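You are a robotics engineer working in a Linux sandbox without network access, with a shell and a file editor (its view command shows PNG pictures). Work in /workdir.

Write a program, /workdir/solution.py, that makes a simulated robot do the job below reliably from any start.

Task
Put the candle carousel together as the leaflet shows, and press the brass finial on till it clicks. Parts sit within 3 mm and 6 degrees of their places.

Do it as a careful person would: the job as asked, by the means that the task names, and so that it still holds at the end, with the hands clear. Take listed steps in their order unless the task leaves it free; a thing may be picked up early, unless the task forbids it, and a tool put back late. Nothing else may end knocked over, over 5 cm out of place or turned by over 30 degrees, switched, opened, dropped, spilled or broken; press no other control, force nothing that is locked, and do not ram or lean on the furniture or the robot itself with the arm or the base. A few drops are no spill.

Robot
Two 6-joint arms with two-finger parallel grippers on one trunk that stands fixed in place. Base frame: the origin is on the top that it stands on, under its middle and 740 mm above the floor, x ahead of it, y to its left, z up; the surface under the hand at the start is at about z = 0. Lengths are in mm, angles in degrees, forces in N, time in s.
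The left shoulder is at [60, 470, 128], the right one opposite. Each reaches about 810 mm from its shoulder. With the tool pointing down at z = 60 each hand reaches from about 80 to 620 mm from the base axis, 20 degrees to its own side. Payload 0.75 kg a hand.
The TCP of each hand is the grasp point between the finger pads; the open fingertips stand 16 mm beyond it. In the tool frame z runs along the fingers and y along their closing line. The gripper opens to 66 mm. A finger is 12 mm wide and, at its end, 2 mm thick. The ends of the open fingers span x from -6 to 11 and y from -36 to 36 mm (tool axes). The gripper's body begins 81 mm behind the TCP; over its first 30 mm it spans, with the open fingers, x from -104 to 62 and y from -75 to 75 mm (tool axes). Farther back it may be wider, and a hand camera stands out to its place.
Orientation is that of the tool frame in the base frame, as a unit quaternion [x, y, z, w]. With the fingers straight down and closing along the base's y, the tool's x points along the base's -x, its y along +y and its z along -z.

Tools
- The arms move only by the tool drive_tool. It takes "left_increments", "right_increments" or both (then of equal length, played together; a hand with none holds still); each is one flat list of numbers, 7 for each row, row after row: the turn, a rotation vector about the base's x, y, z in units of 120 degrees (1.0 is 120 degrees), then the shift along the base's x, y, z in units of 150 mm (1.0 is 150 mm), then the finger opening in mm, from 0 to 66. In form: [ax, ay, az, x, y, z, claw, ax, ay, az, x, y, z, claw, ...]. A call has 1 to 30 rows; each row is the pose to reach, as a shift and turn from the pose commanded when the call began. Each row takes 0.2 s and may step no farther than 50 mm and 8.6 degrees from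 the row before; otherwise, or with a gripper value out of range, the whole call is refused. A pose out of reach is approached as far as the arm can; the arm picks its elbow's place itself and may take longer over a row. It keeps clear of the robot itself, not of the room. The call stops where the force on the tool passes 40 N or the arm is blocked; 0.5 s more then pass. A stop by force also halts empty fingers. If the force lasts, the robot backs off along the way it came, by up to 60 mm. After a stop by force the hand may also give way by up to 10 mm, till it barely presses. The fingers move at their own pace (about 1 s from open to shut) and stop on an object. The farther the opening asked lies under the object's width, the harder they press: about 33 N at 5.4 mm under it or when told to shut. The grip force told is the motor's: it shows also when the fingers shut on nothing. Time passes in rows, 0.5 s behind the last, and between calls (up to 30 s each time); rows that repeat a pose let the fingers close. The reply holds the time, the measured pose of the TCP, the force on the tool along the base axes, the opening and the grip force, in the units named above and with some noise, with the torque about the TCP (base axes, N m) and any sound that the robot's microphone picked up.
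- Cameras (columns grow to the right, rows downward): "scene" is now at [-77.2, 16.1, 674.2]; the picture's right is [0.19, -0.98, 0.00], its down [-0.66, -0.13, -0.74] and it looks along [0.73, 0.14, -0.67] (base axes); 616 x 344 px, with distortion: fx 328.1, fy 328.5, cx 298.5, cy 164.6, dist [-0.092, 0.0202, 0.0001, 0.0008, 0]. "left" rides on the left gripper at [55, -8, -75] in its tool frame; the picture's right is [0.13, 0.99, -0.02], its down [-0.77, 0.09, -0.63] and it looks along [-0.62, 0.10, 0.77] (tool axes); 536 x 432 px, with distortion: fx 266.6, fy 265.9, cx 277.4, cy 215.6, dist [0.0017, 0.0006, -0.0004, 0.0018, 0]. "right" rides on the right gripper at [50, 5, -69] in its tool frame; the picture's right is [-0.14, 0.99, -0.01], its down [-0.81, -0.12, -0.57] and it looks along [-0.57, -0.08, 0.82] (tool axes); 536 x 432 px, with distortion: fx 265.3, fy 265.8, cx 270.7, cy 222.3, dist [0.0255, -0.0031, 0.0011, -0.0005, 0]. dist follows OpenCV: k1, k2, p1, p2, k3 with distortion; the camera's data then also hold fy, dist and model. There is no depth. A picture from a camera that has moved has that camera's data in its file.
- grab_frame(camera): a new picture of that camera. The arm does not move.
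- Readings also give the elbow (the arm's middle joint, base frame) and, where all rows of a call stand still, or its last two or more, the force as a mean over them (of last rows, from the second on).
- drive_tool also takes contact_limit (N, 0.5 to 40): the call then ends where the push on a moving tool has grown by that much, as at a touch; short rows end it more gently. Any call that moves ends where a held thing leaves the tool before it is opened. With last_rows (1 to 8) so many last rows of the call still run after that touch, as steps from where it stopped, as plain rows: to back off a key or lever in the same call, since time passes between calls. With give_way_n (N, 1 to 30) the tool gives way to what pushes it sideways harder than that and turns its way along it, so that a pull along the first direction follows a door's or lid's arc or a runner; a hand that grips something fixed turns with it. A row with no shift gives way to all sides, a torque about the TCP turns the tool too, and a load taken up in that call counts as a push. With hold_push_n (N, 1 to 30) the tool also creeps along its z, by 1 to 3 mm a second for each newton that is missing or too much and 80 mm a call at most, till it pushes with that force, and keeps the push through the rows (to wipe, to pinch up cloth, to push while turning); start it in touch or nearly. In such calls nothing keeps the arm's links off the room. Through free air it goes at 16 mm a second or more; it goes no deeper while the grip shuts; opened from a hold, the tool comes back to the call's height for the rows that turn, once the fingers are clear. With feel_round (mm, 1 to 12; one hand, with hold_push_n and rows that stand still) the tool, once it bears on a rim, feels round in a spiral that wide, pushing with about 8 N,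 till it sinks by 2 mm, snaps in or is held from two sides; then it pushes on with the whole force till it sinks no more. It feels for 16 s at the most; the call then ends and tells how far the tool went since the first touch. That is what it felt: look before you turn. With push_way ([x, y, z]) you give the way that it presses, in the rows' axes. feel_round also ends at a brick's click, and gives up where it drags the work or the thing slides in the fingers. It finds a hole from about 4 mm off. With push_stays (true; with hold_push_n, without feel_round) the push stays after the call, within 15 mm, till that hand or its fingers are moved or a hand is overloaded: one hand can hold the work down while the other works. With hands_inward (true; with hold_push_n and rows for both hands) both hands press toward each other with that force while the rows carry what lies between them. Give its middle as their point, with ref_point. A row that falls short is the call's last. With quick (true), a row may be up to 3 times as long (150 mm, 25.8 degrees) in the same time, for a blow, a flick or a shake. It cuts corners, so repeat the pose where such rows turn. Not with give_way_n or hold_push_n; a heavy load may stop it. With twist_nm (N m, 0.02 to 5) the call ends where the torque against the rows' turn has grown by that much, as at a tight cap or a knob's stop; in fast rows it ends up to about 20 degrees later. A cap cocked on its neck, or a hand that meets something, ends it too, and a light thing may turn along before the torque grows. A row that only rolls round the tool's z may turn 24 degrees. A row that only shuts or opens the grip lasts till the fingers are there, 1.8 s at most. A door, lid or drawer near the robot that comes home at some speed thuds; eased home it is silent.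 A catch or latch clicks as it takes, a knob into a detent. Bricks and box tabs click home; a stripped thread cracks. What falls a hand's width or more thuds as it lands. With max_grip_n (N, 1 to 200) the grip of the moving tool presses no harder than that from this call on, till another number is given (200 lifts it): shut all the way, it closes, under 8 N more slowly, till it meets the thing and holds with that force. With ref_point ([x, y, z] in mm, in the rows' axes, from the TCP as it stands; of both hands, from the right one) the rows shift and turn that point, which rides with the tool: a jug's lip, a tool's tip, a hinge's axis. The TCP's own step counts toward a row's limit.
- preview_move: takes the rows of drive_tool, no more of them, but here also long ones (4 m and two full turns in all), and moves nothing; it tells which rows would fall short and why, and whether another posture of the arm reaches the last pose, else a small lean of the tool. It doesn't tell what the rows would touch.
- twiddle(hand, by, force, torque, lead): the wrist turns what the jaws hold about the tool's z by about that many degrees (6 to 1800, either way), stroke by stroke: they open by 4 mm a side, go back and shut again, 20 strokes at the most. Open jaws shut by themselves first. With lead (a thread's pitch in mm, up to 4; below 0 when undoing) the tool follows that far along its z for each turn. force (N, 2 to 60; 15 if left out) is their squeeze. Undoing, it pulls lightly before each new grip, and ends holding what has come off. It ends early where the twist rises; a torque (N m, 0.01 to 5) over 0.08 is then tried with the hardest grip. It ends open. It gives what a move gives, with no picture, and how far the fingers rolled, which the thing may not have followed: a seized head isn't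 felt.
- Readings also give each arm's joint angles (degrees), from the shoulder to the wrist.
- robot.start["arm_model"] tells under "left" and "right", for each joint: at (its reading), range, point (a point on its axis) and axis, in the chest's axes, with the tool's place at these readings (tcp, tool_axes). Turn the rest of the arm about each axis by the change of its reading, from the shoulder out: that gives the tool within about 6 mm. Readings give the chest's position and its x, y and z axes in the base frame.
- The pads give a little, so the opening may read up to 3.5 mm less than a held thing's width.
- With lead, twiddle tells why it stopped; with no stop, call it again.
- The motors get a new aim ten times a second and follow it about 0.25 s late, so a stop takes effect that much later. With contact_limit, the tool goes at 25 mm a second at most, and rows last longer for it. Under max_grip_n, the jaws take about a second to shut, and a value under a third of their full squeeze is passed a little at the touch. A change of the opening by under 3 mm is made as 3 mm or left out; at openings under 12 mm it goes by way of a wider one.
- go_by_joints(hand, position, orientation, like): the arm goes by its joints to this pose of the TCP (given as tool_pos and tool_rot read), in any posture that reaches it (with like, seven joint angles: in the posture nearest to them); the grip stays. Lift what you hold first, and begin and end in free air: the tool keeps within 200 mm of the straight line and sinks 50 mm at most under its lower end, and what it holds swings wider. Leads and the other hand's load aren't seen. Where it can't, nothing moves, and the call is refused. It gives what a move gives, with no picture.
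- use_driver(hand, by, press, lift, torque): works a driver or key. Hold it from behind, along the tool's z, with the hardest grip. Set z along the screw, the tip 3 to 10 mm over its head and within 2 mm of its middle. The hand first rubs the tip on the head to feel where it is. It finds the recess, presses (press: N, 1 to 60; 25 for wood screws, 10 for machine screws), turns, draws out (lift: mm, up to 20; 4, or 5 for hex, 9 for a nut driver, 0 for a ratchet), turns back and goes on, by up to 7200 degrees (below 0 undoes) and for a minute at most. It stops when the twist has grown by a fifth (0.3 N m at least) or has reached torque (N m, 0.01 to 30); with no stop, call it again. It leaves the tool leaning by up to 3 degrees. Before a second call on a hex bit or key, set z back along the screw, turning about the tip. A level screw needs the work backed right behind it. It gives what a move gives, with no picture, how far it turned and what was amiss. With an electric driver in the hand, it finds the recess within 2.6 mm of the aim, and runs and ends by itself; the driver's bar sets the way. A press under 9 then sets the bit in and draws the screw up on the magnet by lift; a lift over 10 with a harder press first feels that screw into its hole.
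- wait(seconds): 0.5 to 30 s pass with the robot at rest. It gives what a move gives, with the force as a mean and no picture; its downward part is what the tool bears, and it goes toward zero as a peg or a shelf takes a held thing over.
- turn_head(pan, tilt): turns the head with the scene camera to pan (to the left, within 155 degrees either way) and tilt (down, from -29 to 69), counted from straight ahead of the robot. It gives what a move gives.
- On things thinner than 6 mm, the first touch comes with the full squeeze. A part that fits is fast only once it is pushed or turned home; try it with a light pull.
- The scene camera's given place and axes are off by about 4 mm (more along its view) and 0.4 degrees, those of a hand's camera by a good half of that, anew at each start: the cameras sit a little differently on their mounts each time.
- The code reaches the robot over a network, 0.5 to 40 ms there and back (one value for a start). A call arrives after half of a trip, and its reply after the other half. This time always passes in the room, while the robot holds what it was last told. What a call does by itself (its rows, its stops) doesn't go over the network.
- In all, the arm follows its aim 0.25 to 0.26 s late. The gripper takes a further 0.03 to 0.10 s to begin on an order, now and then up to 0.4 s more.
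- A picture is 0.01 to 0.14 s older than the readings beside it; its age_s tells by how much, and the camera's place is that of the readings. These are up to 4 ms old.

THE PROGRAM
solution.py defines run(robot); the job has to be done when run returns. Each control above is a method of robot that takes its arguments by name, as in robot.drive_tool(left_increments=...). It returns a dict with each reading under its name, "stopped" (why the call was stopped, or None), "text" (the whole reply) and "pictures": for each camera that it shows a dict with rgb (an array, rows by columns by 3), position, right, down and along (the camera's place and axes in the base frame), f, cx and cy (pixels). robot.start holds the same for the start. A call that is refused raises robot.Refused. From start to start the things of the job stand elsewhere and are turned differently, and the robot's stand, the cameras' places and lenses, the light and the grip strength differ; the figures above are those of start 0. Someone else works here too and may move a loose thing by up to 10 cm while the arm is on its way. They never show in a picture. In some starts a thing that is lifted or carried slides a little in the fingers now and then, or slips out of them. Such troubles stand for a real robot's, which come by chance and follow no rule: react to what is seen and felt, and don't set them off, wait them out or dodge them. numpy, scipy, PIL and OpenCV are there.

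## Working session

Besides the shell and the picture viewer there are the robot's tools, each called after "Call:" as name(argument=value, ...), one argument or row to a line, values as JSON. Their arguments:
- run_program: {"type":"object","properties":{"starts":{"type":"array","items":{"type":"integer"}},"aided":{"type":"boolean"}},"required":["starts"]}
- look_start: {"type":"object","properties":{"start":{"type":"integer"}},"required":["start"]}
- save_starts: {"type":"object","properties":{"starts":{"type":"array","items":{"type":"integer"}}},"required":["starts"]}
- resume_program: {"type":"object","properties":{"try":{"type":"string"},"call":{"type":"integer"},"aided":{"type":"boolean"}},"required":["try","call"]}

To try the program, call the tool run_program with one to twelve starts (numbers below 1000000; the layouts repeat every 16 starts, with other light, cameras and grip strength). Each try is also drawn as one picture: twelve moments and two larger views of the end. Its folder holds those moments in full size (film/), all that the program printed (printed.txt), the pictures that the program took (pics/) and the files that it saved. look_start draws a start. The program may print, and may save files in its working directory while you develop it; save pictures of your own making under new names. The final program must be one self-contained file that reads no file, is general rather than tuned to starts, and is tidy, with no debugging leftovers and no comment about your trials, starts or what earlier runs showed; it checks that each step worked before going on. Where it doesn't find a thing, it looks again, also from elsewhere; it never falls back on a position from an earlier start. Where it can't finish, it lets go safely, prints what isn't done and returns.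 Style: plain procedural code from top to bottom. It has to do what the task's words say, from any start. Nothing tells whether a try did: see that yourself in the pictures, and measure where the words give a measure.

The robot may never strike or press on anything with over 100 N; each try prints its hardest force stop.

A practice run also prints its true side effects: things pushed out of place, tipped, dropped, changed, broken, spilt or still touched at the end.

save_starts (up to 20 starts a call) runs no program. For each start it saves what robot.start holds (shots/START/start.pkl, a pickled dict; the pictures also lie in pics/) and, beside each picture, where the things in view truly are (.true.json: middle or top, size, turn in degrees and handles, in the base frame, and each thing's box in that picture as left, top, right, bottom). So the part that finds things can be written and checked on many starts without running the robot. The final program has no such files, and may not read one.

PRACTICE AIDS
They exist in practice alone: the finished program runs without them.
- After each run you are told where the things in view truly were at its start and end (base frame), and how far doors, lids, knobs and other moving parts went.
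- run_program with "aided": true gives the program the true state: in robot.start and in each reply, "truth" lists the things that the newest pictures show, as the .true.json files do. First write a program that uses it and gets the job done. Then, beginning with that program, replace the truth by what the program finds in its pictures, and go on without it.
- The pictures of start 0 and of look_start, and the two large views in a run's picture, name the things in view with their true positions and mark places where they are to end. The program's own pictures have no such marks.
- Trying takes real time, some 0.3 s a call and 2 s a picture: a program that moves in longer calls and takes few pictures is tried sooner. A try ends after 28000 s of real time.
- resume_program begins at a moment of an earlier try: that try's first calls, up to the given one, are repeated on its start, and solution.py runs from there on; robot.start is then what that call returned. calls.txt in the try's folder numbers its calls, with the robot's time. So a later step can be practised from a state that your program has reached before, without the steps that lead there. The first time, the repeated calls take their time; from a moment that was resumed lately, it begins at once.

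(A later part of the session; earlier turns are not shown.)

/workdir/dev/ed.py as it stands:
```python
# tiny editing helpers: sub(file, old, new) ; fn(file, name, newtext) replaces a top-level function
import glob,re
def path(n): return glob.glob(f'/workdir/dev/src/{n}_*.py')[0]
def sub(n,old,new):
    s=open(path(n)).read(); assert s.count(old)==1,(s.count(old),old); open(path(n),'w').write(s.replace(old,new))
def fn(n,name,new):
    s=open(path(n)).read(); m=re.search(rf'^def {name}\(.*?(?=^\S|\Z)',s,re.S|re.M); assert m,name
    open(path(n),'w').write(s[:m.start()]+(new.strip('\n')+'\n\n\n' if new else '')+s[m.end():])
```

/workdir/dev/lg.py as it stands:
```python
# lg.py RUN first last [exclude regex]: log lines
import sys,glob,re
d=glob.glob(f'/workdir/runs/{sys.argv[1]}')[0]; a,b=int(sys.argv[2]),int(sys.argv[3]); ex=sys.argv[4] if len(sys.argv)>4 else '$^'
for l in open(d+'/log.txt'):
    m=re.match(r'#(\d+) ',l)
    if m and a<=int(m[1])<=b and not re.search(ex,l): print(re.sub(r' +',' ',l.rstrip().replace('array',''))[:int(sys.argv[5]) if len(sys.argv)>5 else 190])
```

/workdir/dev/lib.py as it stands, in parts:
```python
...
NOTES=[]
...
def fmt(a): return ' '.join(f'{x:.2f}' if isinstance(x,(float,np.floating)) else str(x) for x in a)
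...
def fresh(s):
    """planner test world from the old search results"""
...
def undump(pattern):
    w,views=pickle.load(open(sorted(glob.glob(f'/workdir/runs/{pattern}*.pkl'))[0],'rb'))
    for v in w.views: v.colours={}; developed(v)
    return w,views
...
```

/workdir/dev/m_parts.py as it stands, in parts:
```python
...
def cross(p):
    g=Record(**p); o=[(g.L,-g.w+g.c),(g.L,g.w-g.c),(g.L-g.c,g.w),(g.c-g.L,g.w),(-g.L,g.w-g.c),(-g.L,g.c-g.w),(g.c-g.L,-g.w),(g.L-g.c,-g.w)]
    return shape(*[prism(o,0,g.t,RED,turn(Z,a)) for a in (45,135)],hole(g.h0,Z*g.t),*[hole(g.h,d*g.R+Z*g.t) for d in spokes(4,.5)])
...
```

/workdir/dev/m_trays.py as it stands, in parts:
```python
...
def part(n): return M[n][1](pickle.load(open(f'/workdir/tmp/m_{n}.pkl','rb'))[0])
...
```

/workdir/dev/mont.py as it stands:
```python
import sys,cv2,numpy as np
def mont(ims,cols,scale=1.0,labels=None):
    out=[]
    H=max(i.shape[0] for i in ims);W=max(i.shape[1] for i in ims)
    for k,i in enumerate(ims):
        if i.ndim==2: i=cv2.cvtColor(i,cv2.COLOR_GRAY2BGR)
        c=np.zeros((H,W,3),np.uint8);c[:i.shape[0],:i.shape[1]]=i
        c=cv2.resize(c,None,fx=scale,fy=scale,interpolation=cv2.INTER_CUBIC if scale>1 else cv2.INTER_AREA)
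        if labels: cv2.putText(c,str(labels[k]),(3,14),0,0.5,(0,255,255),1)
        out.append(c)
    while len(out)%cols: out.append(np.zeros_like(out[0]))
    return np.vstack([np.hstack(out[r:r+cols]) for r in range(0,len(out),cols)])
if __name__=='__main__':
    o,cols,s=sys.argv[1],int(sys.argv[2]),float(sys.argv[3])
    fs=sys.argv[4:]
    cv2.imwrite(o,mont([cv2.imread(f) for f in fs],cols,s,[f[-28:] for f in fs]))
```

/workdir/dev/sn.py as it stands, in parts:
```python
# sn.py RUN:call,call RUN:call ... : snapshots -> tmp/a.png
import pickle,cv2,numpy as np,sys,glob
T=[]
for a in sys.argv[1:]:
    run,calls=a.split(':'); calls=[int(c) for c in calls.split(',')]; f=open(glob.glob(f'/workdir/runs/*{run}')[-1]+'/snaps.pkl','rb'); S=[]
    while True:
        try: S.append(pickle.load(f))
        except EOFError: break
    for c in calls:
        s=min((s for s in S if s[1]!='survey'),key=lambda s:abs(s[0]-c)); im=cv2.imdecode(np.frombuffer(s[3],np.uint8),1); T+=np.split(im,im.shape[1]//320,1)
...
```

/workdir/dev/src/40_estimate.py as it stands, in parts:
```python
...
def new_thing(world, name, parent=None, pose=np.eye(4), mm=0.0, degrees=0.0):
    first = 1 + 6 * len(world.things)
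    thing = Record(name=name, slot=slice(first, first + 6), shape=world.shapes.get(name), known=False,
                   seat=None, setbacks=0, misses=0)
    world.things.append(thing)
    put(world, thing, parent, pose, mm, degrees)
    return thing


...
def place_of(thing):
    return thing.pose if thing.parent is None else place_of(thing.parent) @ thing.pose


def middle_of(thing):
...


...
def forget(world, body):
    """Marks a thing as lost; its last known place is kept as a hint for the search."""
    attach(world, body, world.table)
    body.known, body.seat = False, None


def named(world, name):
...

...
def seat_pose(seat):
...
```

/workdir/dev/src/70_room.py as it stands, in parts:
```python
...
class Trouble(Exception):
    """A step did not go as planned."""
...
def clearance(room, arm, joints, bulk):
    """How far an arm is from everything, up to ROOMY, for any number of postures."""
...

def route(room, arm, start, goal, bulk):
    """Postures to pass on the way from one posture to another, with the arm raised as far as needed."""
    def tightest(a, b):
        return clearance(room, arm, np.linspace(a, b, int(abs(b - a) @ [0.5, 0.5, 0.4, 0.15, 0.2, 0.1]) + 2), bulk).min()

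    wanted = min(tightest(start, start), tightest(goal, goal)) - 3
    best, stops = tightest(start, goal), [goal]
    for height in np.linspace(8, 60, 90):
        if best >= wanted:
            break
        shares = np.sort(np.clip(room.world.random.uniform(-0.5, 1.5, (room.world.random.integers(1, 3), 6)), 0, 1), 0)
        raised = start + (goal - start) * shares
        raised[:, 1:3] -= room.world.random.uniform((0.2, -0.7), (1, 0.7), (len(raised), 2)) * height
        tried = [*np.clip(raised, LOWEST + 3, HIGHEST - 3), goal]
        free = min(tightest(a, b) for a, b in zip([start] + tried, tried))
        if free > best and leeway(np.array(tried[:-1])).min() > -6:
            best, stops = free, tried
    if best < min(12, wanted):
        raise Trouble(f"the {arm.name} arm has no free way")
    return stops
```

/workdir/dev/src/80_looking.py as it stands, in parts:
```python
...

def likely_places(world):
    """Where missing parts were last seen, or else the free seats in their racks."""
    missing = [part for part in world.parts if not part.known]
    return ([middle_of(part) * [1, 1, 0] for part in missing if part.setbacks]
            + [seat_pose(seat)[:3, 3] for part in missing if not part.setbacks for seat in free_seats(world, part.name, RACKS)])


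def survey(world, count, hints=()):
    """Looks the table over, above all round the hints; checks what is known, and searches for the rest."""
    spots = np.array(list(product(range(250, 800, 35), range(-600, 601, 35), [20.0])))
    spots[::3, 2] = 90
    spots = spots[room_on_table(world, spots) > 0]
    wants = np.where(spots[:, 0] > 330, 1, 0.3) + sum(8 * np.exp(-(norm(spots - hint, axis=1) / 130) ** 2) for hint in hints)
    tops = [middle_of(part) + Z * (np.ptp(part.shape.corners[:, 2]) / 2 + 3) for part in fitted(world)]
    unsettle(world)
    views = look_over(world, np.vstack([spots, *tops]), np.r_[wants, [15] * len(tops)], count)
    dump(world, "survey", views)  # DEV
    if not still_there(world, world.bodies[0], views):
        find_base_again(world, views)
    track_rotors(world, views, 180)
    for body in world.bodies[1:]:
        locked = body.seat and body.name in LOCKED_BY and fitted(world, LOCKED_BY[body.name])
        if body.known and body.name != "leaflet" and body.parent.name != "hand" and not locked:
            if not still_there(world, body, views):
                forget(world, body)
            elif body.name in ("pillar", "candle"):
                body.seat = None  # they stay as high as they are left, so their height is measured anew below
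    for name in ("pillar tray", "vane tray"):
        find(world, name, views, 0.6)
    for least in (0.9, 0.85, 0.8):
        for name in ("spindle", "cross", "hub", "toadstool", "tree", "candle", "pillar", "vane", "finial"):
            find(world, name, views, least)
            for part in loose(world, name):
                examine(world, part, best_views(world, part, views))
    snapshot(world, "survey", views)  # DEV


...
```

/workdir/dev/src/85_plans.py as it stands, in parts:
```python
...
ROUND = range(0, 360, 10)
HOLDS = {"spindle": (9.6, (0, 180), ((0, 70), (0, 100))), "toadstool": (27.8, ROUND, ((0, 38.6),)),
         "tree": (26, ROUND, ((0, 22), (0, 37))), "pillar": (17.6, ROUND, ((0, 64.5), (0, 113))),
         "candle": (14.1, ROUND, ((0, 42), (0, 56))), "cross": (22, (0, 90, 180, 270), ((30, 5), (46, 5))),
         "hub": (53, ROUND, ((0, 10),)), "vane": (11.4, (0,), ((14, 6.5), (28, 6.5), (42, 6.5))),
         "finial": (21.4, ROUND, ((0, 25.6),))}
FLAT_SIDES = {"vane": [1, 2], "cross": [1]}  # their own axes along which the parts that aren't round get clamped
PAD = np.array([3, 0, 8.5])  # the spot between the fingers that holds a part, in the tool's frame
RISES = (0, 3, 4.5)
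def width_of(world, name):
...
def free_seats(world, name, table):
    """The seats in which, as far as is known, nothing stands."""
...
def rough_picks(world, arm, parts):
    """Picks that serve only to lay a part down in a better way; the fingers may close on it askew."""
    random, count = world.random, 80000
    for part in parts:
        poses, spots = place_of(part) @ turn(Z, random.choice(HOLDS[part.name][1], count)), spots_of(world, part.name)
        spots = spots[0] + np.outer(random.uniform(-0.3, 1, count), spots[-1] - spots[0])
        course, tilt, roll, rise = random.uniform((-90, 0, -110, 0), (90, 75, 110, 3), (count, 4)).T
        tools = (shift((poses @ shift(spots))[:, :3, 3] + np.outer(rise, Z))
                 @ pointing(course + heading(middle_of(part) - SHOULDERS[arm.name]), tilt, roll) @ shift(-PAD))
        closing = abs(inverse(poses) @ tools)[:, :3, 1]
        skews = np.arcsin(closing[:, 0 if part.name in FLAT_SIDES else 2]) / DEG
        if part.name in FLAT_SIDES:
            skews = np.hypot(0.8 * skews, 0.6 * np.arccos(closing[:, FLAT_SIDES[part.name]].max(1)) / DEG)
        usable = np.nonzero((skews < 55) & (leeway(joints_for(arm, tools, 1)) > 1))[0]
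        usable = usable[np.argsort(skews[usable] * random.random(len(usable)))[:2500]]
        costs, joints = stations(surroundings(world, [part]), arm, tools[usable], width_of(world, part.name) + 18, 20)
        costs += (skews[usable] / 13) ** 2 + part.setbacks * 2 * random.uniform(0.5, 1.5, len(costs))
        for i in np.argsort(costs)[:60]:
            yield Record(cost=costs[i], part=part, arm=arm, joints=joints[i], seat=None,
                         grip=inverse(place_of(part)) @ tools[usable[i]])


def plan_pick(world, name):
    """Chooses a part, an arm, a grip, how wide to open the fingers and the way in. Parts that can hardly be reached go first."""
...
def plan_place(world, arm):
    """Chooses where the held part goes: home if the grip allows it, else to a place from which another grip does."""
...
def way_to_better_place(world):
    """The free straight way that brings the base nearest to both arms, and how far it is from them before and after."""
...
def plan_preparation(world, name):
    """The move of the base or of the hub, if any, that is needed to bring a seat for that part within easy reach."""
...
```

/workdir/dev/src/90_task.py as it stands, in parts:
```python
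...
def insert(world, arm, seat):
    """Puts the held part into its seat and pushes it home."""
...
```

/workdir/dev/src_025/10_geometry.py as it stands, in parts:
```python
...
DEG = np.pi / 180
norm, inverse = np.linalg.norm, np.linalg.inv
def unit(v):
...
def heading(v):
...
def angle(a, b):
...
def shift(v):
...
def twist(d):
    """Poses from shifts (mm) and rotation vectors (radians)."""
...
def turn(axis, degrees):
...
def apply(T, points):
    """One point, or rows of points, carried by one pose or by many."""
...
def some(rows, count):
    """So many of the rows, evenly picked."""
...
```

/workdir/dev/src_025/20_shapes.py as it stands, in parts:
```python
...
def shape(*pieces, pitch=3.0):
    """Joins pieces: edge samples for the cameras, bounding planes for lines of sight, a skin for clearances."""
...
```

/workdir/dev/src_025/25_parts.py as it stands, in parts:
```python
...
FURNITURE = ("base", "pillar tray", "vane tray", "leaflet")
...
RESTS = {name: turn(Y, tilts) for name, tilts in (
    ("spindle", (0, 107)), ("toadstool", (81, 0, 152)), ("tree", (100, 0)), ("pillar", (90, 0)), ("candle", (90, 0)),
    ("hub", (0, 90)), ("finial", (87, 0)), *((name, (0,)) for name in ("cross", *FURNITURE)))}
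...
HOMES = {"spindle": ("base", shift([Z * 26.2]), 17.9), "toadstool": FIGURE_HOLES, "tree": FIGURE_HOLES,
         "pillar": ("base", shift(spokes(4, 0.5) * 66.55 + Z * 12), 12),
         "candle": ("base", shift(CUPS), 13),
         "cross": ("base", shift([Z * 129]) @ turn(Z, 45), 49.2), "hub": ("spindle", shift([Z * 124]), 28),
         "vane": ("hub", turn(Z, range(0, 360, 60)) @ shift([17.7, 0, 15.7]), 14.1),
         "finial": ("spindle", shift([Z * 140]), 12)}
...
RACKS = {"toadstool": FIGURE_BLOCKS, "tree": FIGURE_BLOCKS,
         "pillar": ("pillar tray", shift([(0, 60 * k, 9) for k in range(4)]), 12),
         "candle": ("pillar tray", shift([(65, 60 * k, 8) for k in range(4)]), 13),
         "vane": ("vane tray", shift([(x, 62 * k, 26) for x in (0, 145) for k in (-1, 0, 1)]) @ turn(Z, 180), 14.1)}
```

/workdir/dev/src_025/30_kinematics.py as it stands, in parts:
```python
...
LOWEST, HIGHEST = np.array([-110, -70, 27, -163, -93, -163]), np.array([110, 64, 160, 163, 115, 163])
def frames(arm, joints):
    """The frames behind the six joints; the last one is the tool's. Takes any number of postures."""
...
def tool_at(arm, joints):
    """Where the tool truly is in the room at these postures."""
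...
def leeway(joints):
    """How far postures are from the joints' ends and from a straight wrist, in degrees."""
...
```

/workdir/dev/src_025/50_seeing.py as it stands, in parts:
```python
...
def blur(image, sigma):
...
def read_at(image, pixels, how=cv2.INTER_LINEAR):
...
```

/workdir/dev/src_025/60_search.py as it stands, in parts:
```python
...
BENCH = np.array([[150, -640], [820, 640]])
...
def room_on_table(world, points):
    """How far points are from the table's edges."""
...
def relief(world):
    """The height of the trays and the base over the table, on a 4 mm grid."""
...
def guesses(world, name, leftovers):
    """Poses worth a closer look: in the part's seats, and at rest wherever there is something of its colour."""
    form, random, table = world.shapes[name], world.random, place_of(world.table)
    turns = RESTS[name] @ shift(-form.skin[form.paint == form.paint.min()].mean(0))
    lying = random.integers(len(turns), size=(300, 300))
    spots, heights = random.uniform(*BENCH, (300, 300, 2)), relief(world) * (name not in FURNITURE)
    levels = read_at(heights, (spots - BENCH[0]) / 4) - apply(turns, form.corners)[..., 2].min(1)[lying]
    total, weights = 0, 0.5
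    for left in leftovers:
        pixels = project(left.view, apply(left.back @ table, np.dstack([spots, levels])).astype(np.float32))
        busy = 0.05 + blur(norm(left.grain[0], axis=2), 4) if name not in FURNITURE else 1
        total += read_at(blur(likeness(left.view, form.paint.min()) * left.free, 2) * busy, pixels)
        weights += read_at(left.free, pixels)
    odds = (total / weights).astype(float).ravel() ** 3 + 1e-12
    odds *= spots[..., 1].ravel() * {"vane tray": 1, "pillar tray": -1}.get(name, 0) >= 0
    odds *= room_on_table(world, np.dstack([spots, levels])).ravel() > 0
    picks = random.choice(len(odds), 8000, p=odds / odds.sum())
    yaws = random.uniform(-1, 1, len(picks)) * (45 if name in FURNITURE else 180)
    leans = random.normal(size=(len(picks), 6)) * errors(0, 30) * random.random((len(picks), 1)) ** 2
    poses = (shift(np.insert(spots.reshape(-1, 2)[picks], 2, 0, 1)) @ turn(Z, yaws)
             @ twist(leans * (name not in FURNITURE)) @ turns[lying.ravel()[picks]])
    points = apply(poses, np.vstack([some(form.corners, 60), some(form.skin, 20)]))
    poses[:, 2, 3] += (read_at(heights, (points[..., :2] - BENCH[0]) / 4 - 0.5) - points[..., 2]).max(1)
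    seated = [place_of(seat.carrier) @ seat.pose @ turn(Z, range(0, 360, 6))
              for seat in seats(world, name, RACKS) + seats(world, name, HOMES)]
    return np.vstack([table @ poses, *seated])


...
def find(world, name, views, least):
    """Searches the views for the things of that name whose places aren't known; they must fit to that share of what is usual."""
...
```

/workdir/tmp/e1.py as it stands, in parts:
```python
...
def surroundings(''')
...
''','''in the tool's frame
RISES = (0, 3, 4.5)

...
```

```bash
cd /workdir && cat > tmp/e2.py <<'E'
import sys; sys.path.insert(0,'dev')
from ed import *
sub(85,"RISES = (0, 3, 4.5)","RISES = (0, 3.5, 5.5)")
fn(70,'route','''
def route(room, arm, start, goal, bulk):
    """Postures to pass on the way from one posture to another, by the least detour that is free; loads stay over the table."""
    def tightest(a, b):
        return clearance(room, arm, np.linspace(a, b, int(abs(b - a) @ [0.5, 0.5, 0.4, 0.15, 0.2, 0.1]) + 2), bulk).min()

    def detour(height):
        stops = start + (goal - start) * np.sort(np.clip(random.uniform(-0.5, 1.5, (random.integers(1, 3), 6)), 0, 1), 0)
        stops[:, 1:3] -= random.uniform((0.2, -0.7), (1, 0.7), (len(stops), 2)) * height
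        return np.vstack([start, np.clip(stops, LOWEST + 3, HIGHEST - 3), goal])

    def length(way):
        points = tool_at(arm, way)[:, :3, 3]
        overhang = np.maximum(0, 70 - room_on_table(room.world, points)).sum() if arm.load else 0
        return norm(np.diff(points, axis=0), axis=1).sum() + 3 * overhang + 30 * len(way)

    random, wanted = room.world.random, min(tightest(start, start), tightest(goal, goal)) - 3
    best, stops = tightest(start, goal), [goal]
    for way in sorted(map(detour, np.geomspace(5, 60, 130)), key=length):
        if best < wanted and leeway(way[1:-1]).min() > -6 and (free := min(map(tightest, way, way[1:]))) > best:
            best, stops = free, way[1:]
    if best < min(12, wanted):
        raise Trouble(f"the {arm.name} arm has no free way")
    return stops
''')
sub(40,"seat=None, setbacks=0, misses=0)","seat=None, setbacks=0, misses=0, haunts=[])")
sub(40,'''    """Marks a thing as lost; its last known place is kept as a hint for the search."""
''','''    """Marks a thing as lost; its last known place is kept as a hint for the search."""
    body.haunts.append(middle_of(body) * [1, 1, 0])
''')
fn(80,'likely_places','''
def likely_places(world):
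    """Where missing parts were last seen, or else the free seats in their racks."""
    return [place for part in world.parts if not part.known
            for place in part.haunts[-3:] or [seat_pose(seat)[:3, 3] for seat in free_seats(world, part.name, RACKS)]]
''')
sub(80,'''range(250, 800, 35), range(-600, 601, 35), [20.0])))
    spots[::3, 2] = 90
    spots = spots[room_on_table(world, spots) > 0]
''','''range(180, 800, 35), range(-600, 601, 35), [20.0])))
    spots[::3, 2] = 90
    ahead, aside, _ = apply(inverse(place_of(named(world, "leaflet")[0])), spots).T
    spots = spots[(room_on_table(world, spots) > 0) & ((ahead > 0) | (abs(aside) > 211))]
''')
E
python3 tmp/e2.py; cat tmp/t7.py tmp/t15.py; ls runs/025_start136/*.pkl; python3 dev/st.py 025_start136 | tail -32 | cut -c1-120
```

```text
# search benchmark: all candidates with truth labels
import sys; sys.path.insert(0,'dev')
import lib
from lib import *
from multiprocessing import Pool
def job(f):
    s=int(re.search(r'start(\d+)',f)[1]); ref=fresh(s%16); w,views=undump(f[5:-4]); rows=[]; t0=time.time()
    old=lib.best_guesses; cur={}
    def bg(world,name,views,count):
        p,sc=old(world,name,views,count); cur['p'],cur['s']=p,sc; return p,sc
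    ot=lib.try_at
    def ta(world,thing,pose,views):
        m=ot(world,thing,pose,views)
        if m.count:
            mid=apply(pose,thing.shape.middle); i=norm(apply(cur['p'],thing.shape.middle)-mid,axis=1).argmin()
            d,a=min((norm((middle_of(b)-mid)[:2]),angle(place_of(b)[:3,2],pose[:3,2])) for b in named(ref,thing.name))
            rows.append((s,thing.name,cur['s'][i],m.quality,m.count,d,a,mid,pose[2,2]))
        return m
    lib.best_guesses,lib.try_at=bg,ta; lo=lib.look_over; lib.look_over=lambda *a:views
    try: survey(w,10)
    finally: lib.best_guesses,lib.try_at,lib.look_over=old,ot,lo
    o=f'{s}({s%16}) {time.time()-t0:.0f}s missing {[b.name for b in w.bodies if not b.known]}'; used=[]
    for b in w.bodies:
        if b.known and b.name!='leaflet':
            r=min((r for r in named(ref,b.name) if not any(r is u for u in used)),key=lambda r:norm(middle_of(r)-middle_of(b))); d=norm((middle_of(r)-middle_of(b))[:2]); a=angle(place_of(r)[:3,2],place_of(b)[:3,2])
            if d<15: used.append(r)
            if d>15 or 25<a<(155 if b.name in('pillar','cross') else 181): o+=f' | {b.name} {middle_of(b).round()} d{d:.0f} a{a:.0f}'
    return o,rows
if __name__=='__main__':
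    fs=[sorted(g)[0] for p in sys.argv[1:] for d in sorted(glob.glob('runs/'+p)) if (g:=glob.glob(d+'/world_*survey.pkl'))]; R=[]
    for o,rows in Pool(2).imap(job,fs): print(o,flush=True); R+=rows
    pickle.dump(R,open('tmp/cands.pkl','wb'))
# re-run survey() on dumped views
import sys; sys.path.insert(0,'/workdir/dev')
import lib
from lib import *
from multiprocessing import Pool
def job(f):
    w,views=undump(f[len('/workdir/runs/'):-4]); t0=time.time()
    new=SHAPES['hub']()
    for field in ("point","offsets","centres","radii","corners","skin","middle","radius"): setattr(new,field,getattr(new,field)*w.size)
    vars(w.shapes['hub']).update(vars(new))
    lib.look_over=lambda *a:views; n0=len(fitted(w)); NOTES.clear()
    survey(w,4)
    return f"{f.split('/')[3:]} fitted {n0}->{len(fitted(w))} unknown {[b.name for b in w.bodies if not b.known]} lying {[p.name for p in w.parts if p.known and p.pose[2,2]<.7 and p.name!='finial']} {time.time()-t0:.0f}s\n   "+' '.join(fmt(a[1:]) for a in NOTES if a[0] in('settled',))+' | '+' '.join(fmt(a[1:]) for a in NOTES if a[0] in('spin',))
F=[sorted(glob.glob(d+'/world_*_survey.pkl'))[int(sys.argv[2])] for d in sorted(glob.glob('/workdir/runs/'+sys.argv[1]))]
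for r in Pool(2).imap(job,F): print(r,flush=True)
runs/025_start136/motion.pkl
runs/025_start136/replies.pkl
runs/025_start136/snaps.pkl
runs/025_start136/world_0055_survey.pkl
runs/025_start136/world_0096_trouble.pkl
runs/025_start136/world_0108_survey.pkl
runs/025_start136/world_0123_survey.pkl
runs/025_start136/world_0238_trouble.pkl
runs/025_start136/world_0250_survey.pkl
runs/025_start136/world_0272_trouble.pkl
runs/025_start136/world_0286_survey.pkl
runs/025_start136/world_0761_survey.pkl
runs/025_start136/world_0780_trouble.pkl
runs/025_start136/world_0792_survey.pkl
runs/025_start136/world_1173_trouble.pkl
runs/025_start136/world_1186_survey.pkl
runs/025_start136/world_1213_trouble.pkl
runs/025_start136/world_1225_survey.pkl
runs/025_start136/world_1240_survey.pkl
runs/025_start136/world_1255_survey.pkl
runs/025_start136/world_1255_trouble.pkl
runs/025_start136/world_1266_survey.pkl
runs/025_start136/world_1282_survey.pkl
runs/025_start136/world_1297_survey.pkl
runs/025_start136/world_1297_trouble.pkl
runs/025_start136/world_1308_survey.pkl
runs/025_start136/world_1323_survey.pkl
runs/025_start136/world_1338_survey.pkl
runs/025_start136/world_1343_trouble.pkl
runs/025_start136/world_1356_survey.pkl
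runs/025_start136/world_1371_survey.pkl
runs/025_start136/world_1386_survey.pkl
runs/025_start136/world_1393_trouble.pkl
runs/025_start136/world_1406_survey.pkl
runs/025_start136/world_1421_survey.pkl
runs/025_start136/world_1439_survey.pkl
runs/025_start136/world_1439_trouble.pkl
runs/025_start136/world_1450_survey.pkl
runs/025_start136/world_1465_survey.pkl
runs/025_start136/world_1482_survey.pkl
runs/025_start136/world_1485_trouble.pkl
runs/025_start136/world_1497_survey.pkl
runs/025_start136/world_1512_survey.pkl
runs/025_start136/world_1529_survey.pkl
runs/025_start136/world_1534_trouble.pkl
runs/025_start136/world_1538_end.pkl
#602 candle r t12 >base(367,39) L13 e-2.6 e-4.8 E-4.8 s0.2 OK
#650 TURN base -70.00 [0. 5.] 13.16 [('left', array([-59.,  25., 100.,
#677 candle r t24 >base(481,-67) L13 e0.3 e0.1 e0.3 L11 e-2.9 e-4.8 E-4.9 s1.0 s0.3 OK
#761 cross r t48 >base(414,-24)
#780 TROUBLE the cross slipped out of the fingers
#792 cross r t18 >base(414,-24) L13 e-2.9 e-4.3 E-4.4 L13 e-3.2 E-3.3 L13 e-5.0 E-4.9 s0.2 OK
#878 hub l t24 >spindle(414,-24) L6 e-6.7 E-6.9 s0.8 OK
#920 vane l t32
#927 vane l t18 >hub(400,-14) L8 e-1.4 e-5.3 E-5.7 s3.3 s0.2 OK
#973 TURN hub 43.65 [0. 0.] 5.45 [('left', array([-57.,  23.,  75.,   
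#987 vane l t12 >hub(405,-10) L8 e-0.5 e-0.5 L9 e-2.8 e-8.8 E-9.0 s-0.2 OK
#1044 TURN hub 67.38 [0. 0.] 4.77 [('right', array([ 61.,  35.,  53., 
#1059 vane l t18 >hub(405,-10) L1 e-4.5 E-5.1 s-0.3 OK
#1092 TURN hub 69.47 [ 0. -0.] 4.77 [('right', array([ 62.,  35.,  53.
#1106 vane l t18 >hub(406,-10) L13 e-2.2 e-5.0 E-5.2 s0.2 OK
#1154 TURN hub 73.78 [0. 0.] 4.75 [('right', array([ 62.,  35.,  53., 
#1170 vane l t24
#1173 TROUBLE the vane is not where it was
#1186 vane l t27
#1191 vane l t158 >table(263,259)
#1213 TROUBLE the vane is not where it was put
#1255 TROUBLE no grip reaches the vane
#1297 TROUBLE no grip reaches the vane
#1338 vane l t39
#1343 TROUBLE no grip reaches the vane
#1386 vane l t43
#1393 TROUBLE no grip reaches the vane
#1439 TROUBLE no grip reaches the vane
#1482 vane l t25
#1485 TROUBLE no grip reaches the vane
#1529 vane l t31
#1534 TROUBLE no grip reaches the vane
```

```bash
cd /workdir && cat > tmp/t22.py <<'E'
# find(name) on survey dumps
import sys; sys.path.insert(0,'/workdir/dev')
import lib
from lib import *
from multiprocessing import Pool
def job(f):
    w,views=undump(f[len('/workdir/runs/'):-4]); t0=time.time(); NOTES.clear()
    miss=sorted({p.name for p in w.parts if not p.known}); n=sum(not p.known for p in w.parts)
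    if n>4 or not n: return None
    for least in (.9,.85,.8):
        for name in miss: find(w,name,views,least)
        NOTES.append(('find','/'))
    return f"{f.split('/')[3][-3:]} {f[-15:-11]} {n} "+' '.join(fmt(a[1:4]+a[6:]) for a in NOTES if a[0]=='find')+f' {time.time()-t0:.0f}s'
F=[f for p in sys.argv[1:] for f in sorted(glob.glob('/workdir/runs/'+p+'*_survey.pkl'))]
for r in Pool(2).imap(job,F):
    if r: print(r,flush=True)
E
python3 tmp/t22.py '025_start136/world_1[23]'
cat > tmp/e3.py <<'E'
import sys; sys.path.insert(0,'dev')
from ed import *
sub(60,"spots, heights = random.uniform(*BENCH, (300, 300, 2)), relief","spots, heights = np.dstack(np.meshgrid(*np.linspace(*BENCH, 300).T)), relief")
sub(60,'''    odds = (total / weights).astype(float).ravel() ** 3 + 1e-12
''','''    odds = (total / weights).astype(float) ** 3 + 1e-12
    odds = (odds / (blur(odds, 8) + odds.mean() / 20) ** (0 if name in FURNITURE else 0.7)).ravel()  # lone patches get their share
''')
E
python3 tmp/e3.py; grep -n "def blur" -A3 dev/src/*.py;  python3 tmp/t22.py '025_start136/world_1[23]'
```

```text
136 1225 1 / / / 8s
136 1240 1 / / vane [244. 284.  -5.] 0.80 1.04 / 10s
136 1255 1 / / / 11s
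136 1266 2 / / vane [649.  63.   4.] -0.94 0.89 / 10s
136 1282 1 / / / 10s
136 1297 1 / / / 11s
136 1308 2 vane [649.  61.  -1.] 0.94 0.92 / / / 9s
136 1323 1 / / / 10s
136 1338 1 / / / 10s
136 1356 2 vane [647.  65.   3.] 0.90 0.96 / vane [610. 164.  33.] -0.44 0.90 / / 5s
136 1371 1 / / / 11s
136 1386 1 / / / 12s
dev/src/50_seeing.py:6:def blur(image, sigma):
dev/src/50_seeing.py-7-    return cv2.GaussianBlur(image, (0, 0), sigma)
dev/src/50_seeing.py-8-
dev/src/50_seeing.py-9-
136 1225 1 / / / 8s
136 1240 1 / vane [241. 287.  -6.] 0.95 1.08 / / 7s
136 1255 1 / / / 11s
136 1266 2 / / vane [650.  60.  -4.] 0.97 0.83 / 9s
136 1282 1 / / / 11s
136 1297 1 / / / 11s
136 1308 2 vane [649.  61.  -1.] 0.94 0.93 / / / 9s
136 1323 1 / / vane [242. 283.   0.] 0.95 0.94 / 10s
136 1338 1 / / / 10s
136 1356 2 vane [647.  63.   5.] 0.99 0.91 / / / 8s
136 1371 1 / / / 11s
136 1386 1 / / / 11s
```

```bash
cd /workdir && python3 dev/lg.py 025_start136 1338 1343 'still|spin|settle|track (base|pillar|candle|vane t|spindle|tree|toad|hub)' 200 | tail -12; python3 dev/lg.py 025_start136 1386 1393 'still|spin|settle|track (base|pillar|candle|vane t|spindle|tree|toad|hub)' 200 | tail -12;  python3 dev/sn.py 025_start136:1341,1343,1391,1393,1485,1534,1173,1191
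```

```text
#1338 track vane True 0.71 372 [ 0.27 0.14 0.5 1.06 -0.05 -0.02]
#1338 track vane True 0.78 513 [ 0.31 0.23 0.6 1.01 -0.27 -0.14]
#1338 PICK vane left [602. 48. -6.] 17.62 [-45. 62. 37. 35. 53. -62.] tilt 38.85 [ 8.09 -0.74 8.94] 28.61 6.23 32.00
#1340 swing left [-46. 38. 60. 34. 55. -62.] err [-0.02 0.04 -0.08 -0.05 0.08 -0.06]
#1341 twin vane -0.02
#1341 track vane True 0.64 160 [ 2.16 -0.74 -1.29 -0.35 -0.1 0.1 ]
#1342 glide left [ 47. -35. -112.] err [ 0.16 -0.31 0.44] F [-10.8, 10.9, 0.6]
#1343 twin vane 0.12
#1343 track vane True 0.71 125 [-0.87 -0.58 -1.11 0.31 -0.46 0.12]
#1343 === step 58 t 1989.10 real 3433 cpu 587 size 93.09 seated 17 unknown ['vane']
#1343 TROUBLE no grip reaches the vane
#1343 === step 59 t 1989.10 real 3436 cpu 589 size 93.09 seated 17 unknown ['vane', 'vane']
#1386 PICK vane left [602. 48. -6.] 23.76 [-44. 63. 38. 39. 49. -57.] tilt 42.79 [24.52 -0.68 8.74] 28.61 5.08 30.72
#1388 swing left [-44. -41. 97. 10. 72. 37.] err [ 0.6 -0.07 0.27 -0.5 -0.45 0.44]
#1389 swing left [-44. -3. 129. 36. 60. -21.] err [-0.03 -0.53 -0.02 -0.4 -0.5 0.52]
#1390 swing left [-44. 60. 34. 36. 54. -52.] err [ 0.05 -0.15 0.64 0.41 -0.34 -0.38]
#1391 twin vane -0.07
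#1391 track vane True 0.78 161 [ 1.22 -0.55 -0.5 0.27 -0.11 0.06]
#1392 glide left [ 1. -1. -40.] err [ 0.75 0.32 -0.78] F [1.5, -1.5, 1.9]
#1393 twin vane 0.16
#1393 track vane True 0.73 145 [ 0.38 -0.29 -0.22 -0.96 -0.37 0.02]
#1393 === step 60 t 2102.10 real 3597 cpu 646 size 93.08 seated 17 unknown ['vane']
#1393 TROUBLE no grip reaches the vane
#1393 === step 61 t 2102.10 real 3600 cpu 649 size 93.08 seated 17 unknown ['vane', 'vane']
```

View /workdir/tmp/a.png

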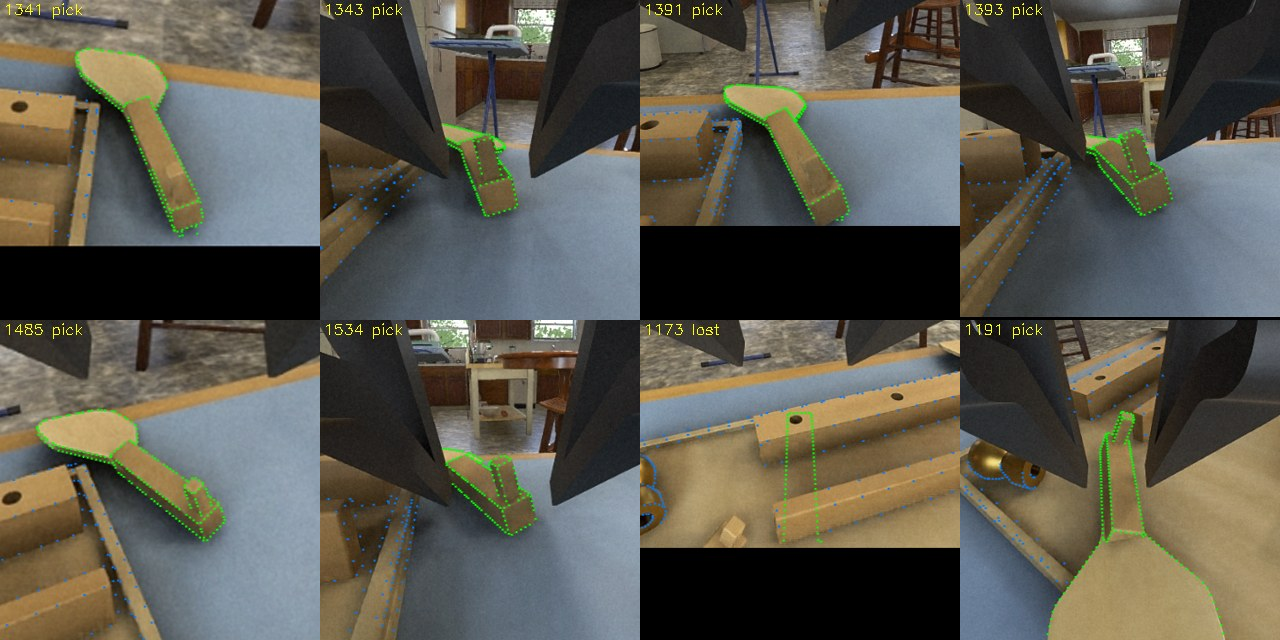

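```bash
cd /workdir && cat > tmp/e4.py <<'E'
import sys; sys.path.insert(0,'dev')
from ed import *
sub(85,"(90, 75, 110, 3), (count, 4)","(90, 75, 110, RISES[-1]), (count, 4)")
sub(85,"costs += (skews[usable] / 13) ** 2 + part.setbacks","costs += (skews[usable] / 13) ** 2 + 0.2 * rise[usable] ** 2 + part.setbacks")
E
python3 tmp/e4.py
cat > tmp/t_lie.py <<'E'
# planner test: a part lying anywhere -> regrips needed.  t_lie.py NAME n
import sys; sys.path.insert(0,'dev')
from lib import *
from multiprocessing import Pool
def rest_at(w,part,pose):
    h=relief(w); pts=apply(pose,np.vstack([part.shape.corners,some(part.shape.skin,60)]))[None]
    pose=pose.copy(); hs=read_at(h,(pts[...,:2]-BENCH[0])/4-.5); pose[2,3]+=(hs-pts[...,2]).max(); part.parent=w.table; part.pose=pose; return np.ptp(hs)
def nearest_rest(part,pose):
    R=RESTS[part.name][:,None]@turn(Z,range(0,360,2) if HOLDS[part.name][1] is ROUND or part.name=='spindle' else [0]); R=R.reshape(-1,4,4)
    if part.name in('cross','hub','pillar'): R=np.vstack([R,R@turn(X,180)])
    up=R[(R[:,2,:3]@pose[2,:3]).argmax(),2,:3]; a=pose[:3,:3]@up; m=apply(pose,part.shape.middle)
    return shift(m)@twist([0,0,0,*(unit(np.cross(a,Z))*angle(a,Z)*DEG)])@shift(-m)@pose
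def job(arg):
    name,k=arg; rng=np.random.default_rng(k); s=k%16; w=fresh(s); t0=time.time()
    way,b,a=way_to_better_place(w)
    if b>max(680,a+25): w.bodies[0].pose=shift(way)@w.bodies[0].pose
    idx=[i for i,p in enumerate(w.parts) if p.name==name]; i=rng.choice(idx)
    for p in w.parts[:i]:
        fs=free_seats(w,p.name,HOMES); q=fs[rng.integers(len(fs))] if p.name!='vane' else fs[0]; p.parent,p.pose,p.seat=q.carrier,q.pose,q
    part=w.parts[i]; others=[p for p in w.parts[i+1:] if p.name==name]
    for p in others: p.known=False
    side=np.sign(middle_of(part)[1])
    while True:
        flat=rest_at(w,part,shift([rng.uniform(250,680),side*rng.uniform(-100,450),0])@turn(Z,rng.uniform(0,360))@RESTS[name][rng.integers(len(RESTS[name])) if name in('vane','toadstool','spindle') else 0]@shift(-part.shape.middle))
        pts=apply(place_of(part),some(part.shape.skin,80))
        if flat<1 and surroundings(w,[part,*w.bodies[1:3]]).fine.query(pts)[0].min()>2 and room_on_table(w,pts).min()>5: break
    o=f'{name} {k} {middle_of(part)[:2].round()}:'; n=0
    for it in range(7):
        if part.seat: break
        try:
            if plan:=plan_preparation(w,name):
                b=plan.body; p0=place_of(b); b.pose=inverse(place_of(b.parent))@plan.sweep[-1]@p0; a=heading(plan.sweep[-1][:3,0])
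                if b.name=='hub': b.pose=b.pose@turn(Z,-10*np.sign(a)); o+=' H'
                else: o+=f' B{a:.0f}'
                continue
            p=plan_pick(w,name); a=p.arm; a.reading=p.joints; a.pose=frames(a,p.joints)[-1]; a.load=part; a.gap=width_of(w,name); part.parent=a.hand; held=inverse(p.grip); part.setbacks+=1; n+=1
            sides = held[:3, FLAT_SIDES[name]].T if name in FLAT_SIDES else [unit(Y - held[:3, 2] * held[1, 2])]; sd=max(sides,key=lambda s:abs(s[1]))
            part.pose=shift(PAD)@twist([0,0,0,*(unit(np.cross(sd,Y)*sd[1])*np.arccos(min(1,abs(sd[1]))))])@shift(-PAD)@held
            o+=f' {a.name[0]}{angle(p.grip[:3,2],-Z):.0f}'+('' if p.seat else 'R')+f"[{p.cost:.0f}]"
            q=plan_place(w,a); part.parent=q.carrier; part.pose=q.pose; a.load=None
            if q.depth: part.seat=q; o+='>home'
            else: o+=f">t{q.lean:.0f}"; rest_at(w,part,nearest_rest(part,q.pose))
            o+=f'({q.cost:.0f})'
        except Trouble as e:
            o+=f' !!{e}'; break
    return o+f' {time.time()-t0:.0f}s'+('' if part.seat else ' FAIL')
for r in Pool(2).imap(job,[(n,k) for n in sys.argv[1].split(',') for k in range(*map(int,sys.argv[2:]))]): print(r,flush=True)
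E
timeout 570 python3 tmp/t_lie.py candle,cross 12
```

```text
candle 0 [ 600. -402.]: r54[6]>home(0) 3s
candle 1 [ 262. -314.]: r72[7]>home(0) 4s
candle 2 [ 647. -159.]: r60[8]>home(1) 3s
candle 3 [ 290. -138.]: r90R[5]>t11(7) r54[7]>home(0) 11s
candle 4 [ 638. -162.]: r54[8]>home(0) 3s
candle 5 [ 276. -206.]: !!no grip reaches the candle 5s FAIL
candle 6 [303.  72.]: l66[7]>home(0) 4s
candle 7 [ 379. -380.]: B56 B65 r60[7]>home(0) 11s
candle 8 [ 624. -115.]: r48[10]>home(0) 3s
candle 9 [ 620. -405.]: r90[11]>home(3) 4s
candle 10 [ 612. -134.]: r122R[16]>t10(9) r36[21]>home(12) 16s
candle 11 [535. -51.]: r118R[23]>t7(6) r54[8]>home(0) 21s
cross 0 [ 264. -301.]: r30[10]>home(0) 1s
cross 1 [272. -16.]: r24[10]>home(1) 2s
cross 2 [ 647. -159.]: r36[10]>home(0) 1s
cross 3 [ 295. -167.]: r6[8]>home(0) 3s
cross 4 [611. -64.]: r24[11]>home(0) 1s
cross 5 [ 600. -149.]: r12[8]>home(0) 2s
cross 6 [ 272. -368.]: r12[8]>home(0) 1s
cross 7 [ 252. -357.]: r24[9]>home(0) 1s
cross 8 [ 554. -150.]: r6[8]>home(0) 1s
cross 9 [ 558. -403.]: r30[9]>home(0) 1s
cross 10 [ 629. -133.]: r30[9]>home(0) 1s
cross 11 [649.  18.]: r42[12]>home(0) 1s
```

```bash
cd /workdir && timeout 570 python3 tmp/t_lie.py spindle,tree,toadstool,pillar,hub,finial 12
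```

```text
spindle 0 [ 415. -448.]: r72[2]>home(0) 2s
spindle 1 [ 319. -433.]: r42[0]>home(0) 2s
spindle 2 [ 315. -138.]: !!no grip reaches the spindle 3s FAIL
spindle 3 [287. -30.]: r66[2]>home(0) 2s
spindle 4 [277. -24.]: r90[5]>home(0) 2s
spindle 5 [631. -92.]: r106R[0]>t31(16) r36[1]>home(0) 7s
spindle 6 [303.  -2.]: r60[4]>home(1) 2s
spindle 7 [ 519. -393.]: r42[1]>home(0) 2s
spindle 8 [ 624. -115.]: r66[3]>home(0) 2s
spindle 9 [ 505. -250.]: r78[3]>home(0) 2s
spindle 10 [661. -14.]: r84R[9]>t16(9) r36[1]>home(0) 6s
spindle 11 [ 314. -411.]: r36[0]>home(0) 2s
tree 0 [257. 347.]: l72[6]>home(0) 3s
tree 1 [658.  72.]: l48[4]>home(1) 3s
tree 2 [362.  64.]: r60[7]>home(0) 3s
tree 3 [583. -83.]: r66[7]>home(0) 3s
tree 4 [285. 234.]: l48[7]>home(3) 3s
tree 5 [437. 436.]: l66[7]>home(4) 3s
tree 6 [411. 443.]: l48[11]>home(0) 3s
tree 7 [252. 352.]: l72[12]>home(4) 4s
tree 8 [391. 443.]: l60[5]>home(0) 4s
tree 9 [587.  74.]: l134R[4]>t0(7) l42[6]>home(2) 13s
tree 10 [314. 182.]: l66[6]>home(1) 4s
tree 11 [305. 175.]: l128R[1]>t0(6) l60[5]>home(2) 20s
toadstool 0 [366. -77.]: r24[0]>home(0) 2s
toadstool 1 [659. -21.]: B-46 B-35 r54[2]>home(0) 10s
toadstool 2 [378. 348.]: B-47 l42[1]>home(0) 5s
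toadstool 3 [344. 356.]: B-38 l42[1]>home(0) 6s
toadstool 4 [470. 437.]: B-29 l152R[1]>t9(16) l42[7]>home(4) 14s
toadstool 5 [271. 450.]: l42[4]>home(3) 1s
toadstool 6 [398. 103.]: l42[1]>home(0) 2s
toadstool 7 [593. 157.]: l124R[1]>t0(3) l48[4]>home(1) 12s
toadstool 8 [328. 117.]: l150R[2]>t27(75) l24[10]>home(4) 10s
toadstool 9 [261. 140.]: l150R[1]>t38(80) l158R[2]>t21(73) l54[5]>home(0) 11s
toadstool 10 [339. 356.]: B-38 l152R[1]>t25(22) l48[5]>home(0) 14s
toadstool 11 [314. 411.]: l24[0]>home(0) 2s
pillar 0 [ 257. -347.]: r48[5]>home(0) 2s
pillar 1 [ 312. -422.]: r48[4]>home(0) 3s
pillar 2 [ 290. -230.]: r48[6]>home(0) 2s
pillar 3 [500.  43.]: B-35 l81R[13]>t3(6) l48[8]>home(1) 23s
pillar 4 [ 625. -199.]: r90[11]>home(0) 3s
pillar 5 [ 594. -179.]: r60[6]>home(0) 4s
pillar 6 [ 522. -271.]: r102[19]>home(0) 3s
pillar 7 [ 252. -352.]: r60[6]>home(1) 2s
pillar 8 [ 296. -163.]: r66[6]>home(0) 4s
pillar 9 [ 261. -140.]: r113R[8]>t3(5) r48[7]>home(0) 19s
pillar 10 [651.  20.]: l124R[17]>t8(6) l54[8]>home(0) 15s
pillar 11 [ 314. -411.]: r72[6]>home(0) 4s
hub 0 [264. 301.]: l24[4]>home(0) 1s
hub 1 [319. 433.]: l24[3]>home(0) 2s
hub 2 [505. 374.]: l42[4]>home(0) 2s
hub 3 [319. 304.]: l36[4]>home(0) 2s
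hub 4 [325. 379.]: l42[4]>home(0) 1s
hub 5 [669. 394.]: l42[4]>home(0) 1s
hub 6 [272. 368.]: l36[4]>home(0) 1s
hub 7 [441. 178.]: l12[4]>home(0) 2s
hub 8 [333. 348.]: l24[4]>home(0) 1s
hub 9 [569.  54.]: l30[4]>home(0) 1s
hub 10 [312. 310.]: l42[4]>home(0) 2s
hub 11 [314. 411.]: l18[4]>home(0) 1s
finial 0 [601. -98.]: r93R[11]>t0(6) r48[6]>home(1) 12s
finial 1 [426. 202.]: l54[4]>home(1) 1s
finial 2 [331.  90.]: l87R[9]>t0(5) l60[6]>home(1) 11s
finial 3 [290. 138.]: !!no grip reaches the finial 3s FAIL
finial 4 [325. 379.]: l54[5]>home(1) 1s
finial 5 [269. -73.]: !!no grip reaches the finial 3s FAIL
finial 6 [392. 274.]: l60[10]>home(1) 2s
finial 7 [441. 178.]: l88R[4]>t0(6) l48[5]>home(1) 19s
finial 8 [333. 348.]: l60[7]>home(1) 1s
finial 9 [569.  54.]: l133R[3]>t0(7) l54[6]>home(1) 8s
finial 10 [574. 355.]: l78[33]>home(16) 1s
finial 11 [314. 411.]: l48[4]>home(1) 1s
```

```bash
cd /workdir && timeout 570 python3 tmp/t_lie.py vane 32
```

```text
vane 0 [251. 372.]: H l130R[9]>t55(30) l12[2]>home(0) 7s
vane 1 [267. 191.]: H !!no grip reaches the vane 5s FAIL
vane 2 [522. 432.]: H l30[1]>home(0) 4s
vane 3 [534. 412.]: H l168R[6]>t74(97) l78R[3]>t14(9) l30[8]>home(0) 9s
vane 4 [ 625. -199.]: H r17R[0]>t2(3) r24[5]>home(2) 9s
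vane 5 [273. 111.]: H l19R[1]>t1(4) l30[6]>home(2) 9s
vane 6 [252. 281.]: H l30[1]>home(0) 3s
vane 7 [593. 157.]: H l132R[9]>t90(106) l83R[3]>t23(13) l24[3]>home(0) 11s
vane 8 [328. 117.]: H l132R[10]>t62(32) l12[2]>home(0) 8s
vane 9 [278. -97.]: H r30[15]>home(0) 5s
vane 10 [433. 426.]: H l78R[2]>t12(10) l30[7]>home(0) 7s
vane 11 [314. 411.]: l166R[6]>t80(101) l78R[3]>t18(11) l12[7]>home(0) 6s
vane 12 [585.  11.]: H r56R[4]>t8(7) H r24[5]>home(0) 10s
vane 13 [283. 421.]: H l129R[8]>t57(30) l24[2]>home(0) 6s
vane 14 [277. 256.]: l126R[8]>home(2) 2s
vane 15 [632. 114.]: H l30[5]>home(0) 5s
vane 16 [269. 341.]: H l80R[2]>home(3) 4s
vane 17 [266. 212.]: H l91R[27]>t30(16) l12[4]>home(0) 7s
vane 18 [261. 306.]: H l78R[2]>t18(10) l30[7]>home(0) 7s
vane 19 [384. 404.]: H l166R[6]>t84(102) l83R[3]>home(1) 6s
vane 20 [296. 137.]: H l129R[9]>t82(44) H l71R[6]>t5(33) H l30[7]>home(0) 24s
vane 21 [521. 439.]: H l75R[1]>t16(10) l30[6]>home(2) 5s
vane 22 [448. 443.]: H l30[1]>home(0) 4s
vane 23 [558. 159.]: l18[1]>home(0) 1s
vane 24 [426. 419.]: H l165R[7]>t85(103) l80R[3]>home(1) 7s
vane 25 [251.   6.]: !!no grip reaches the vane 2s FAIL
vane 26 [397. 429.]: H l24[1]>home(0) 4s
vane 27 [328. 373.]: l12[4]>home(2) 1s
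vane 28 [287.  86.]: H !!no grip reaches the vane 5s FAIL
vane 29 [306. -89.]: H r37R[2]>t0(5) r24[6]>home(0) 8s
vane 30 [635. 115.]: l121R[9]>home(7) 2s
vane 31 [258. 363.]: H l77R[2]>t13(9) l18[6]>home(2) 6s
```

```bash
cd /workdir && cat > tmp/t23.py <<'E'
import sys; sys.path.insert(0,'dev')
from lib import *
for pat in ('1343','1393','1485','1534'):
    w,_=undump(f'025_start136/world_{pat}_trouble')
    v=min((v for v in named(w,'vane') if not v.seat),key=lambda v:norm(middle_of(v)[:2]-[649,62])); 
    for k in range(2):
        v.known=True; v.setbacks=0
        try: p=plan_pick(w,'vane'); print(pat,middle_of(v).round(),v.pose[2,2].round(2),p.arm.name,p.cost,p.joints.round(),apply(p.grip,PAD),p.opening)
        except Trouble as e: print(pat,middle_of(v).round(),e)
E
python3 tmp/t23.py; timeout 560 python3 tmp/t_plan.py 3 4 8 10
```

```text
1343 [649.  62.   0.] -0.97 left 12.902918913589437 [-45.  63.  38.  39.  53. -63.] [7.92 0.93 2.46] 36.61191394715919
1343 [649.  62.   0.] -0.97 left 13.463267531599573 [-46.  61.  43.  44.  48. -70.] [9.69 1.33 0.9 ] 28.611913947159188
1393 [649.  62.   0.] -0.97 left 15.16201054431151 [-46.  60.  45.  50.  48. -81.] [9.54 1.35 0.99] 28.611337570668674
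1393 [649.  62.   0.] -0.97 left 14.049236160779014 [-45.  62.  38.  34.  52. -51.] [5.69 1.28 1.25] 36.611337570668674
1485 [649.  61.  -1.] -0.97 left 17.600544721901073 [-46.  59.  49.  51.  44. -74.] [10.27  1.12  1.77] 28.61075893890045
1485 [649.  61.  -1.] -0.97 left 24.01669314408646 [-39.  58.  44.   8.  44.  -9.] [6.53 1.25 1.28] 36.610758938900446
1534 [649.  62.  -0.] -0.97 left 15.316810557783626 [-43.  59.  44.  30.  46. -49.] [9.66 1.36 0.95] 28.610536398374133
1534 [649.  62.  -0.] -0.97 left 16.74516318448337 [-43.  61.  39.  26.  50. -37.] [9.34 1.27 1.3 ] 28.610536398374133
3: |spi r36 |tre l48 |toa B-38/29[5] l30 |pil r42 r42 r42 r30 |can r18 r12 r24 r18f |cro r0 |hub l30 |van l24 H l18 H l24 H l24 H l18[11] H l18>t0(5) l18 |fin l60 101s
4: |spi B0/54[4] r36 |tre l48 |toa B-29/0[5] l42(4) |pil r42 r42 r42 r18 |can r6 r18 r18 r18 |cro r0 |hub l42 |van l77[10]>t3(5) l30 H l30 H l30 H l30 H l30 H l29>t7(5) l30 |fin l48 112s
8: |spi B0/81[4] r36 |tre l24 |toa l30(3) |pil r42 r42 r42 r24 |can r18 r18 r48 B70/0[6] r30 |cro r12 |hub l24 |van l18 H l12 H l12 H l18 H l45[10]>t0(5) l24 H l12 |fin l103>t0(7) l48 117s
10: |spi B0/85[5] r36 |tre l48 |toa B-38/0[5] l30 |pil r42 r36 r36 r36 |can r18 r24 r30(3) B-70/0[7] r42 |cro r12 |hub l36 |van l86[17]>t3(6) l30 H l30 H l30 H l30 H l24f>t0(5) l30 H l24>t1(6) l24 |fin l54[6] 114s
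```

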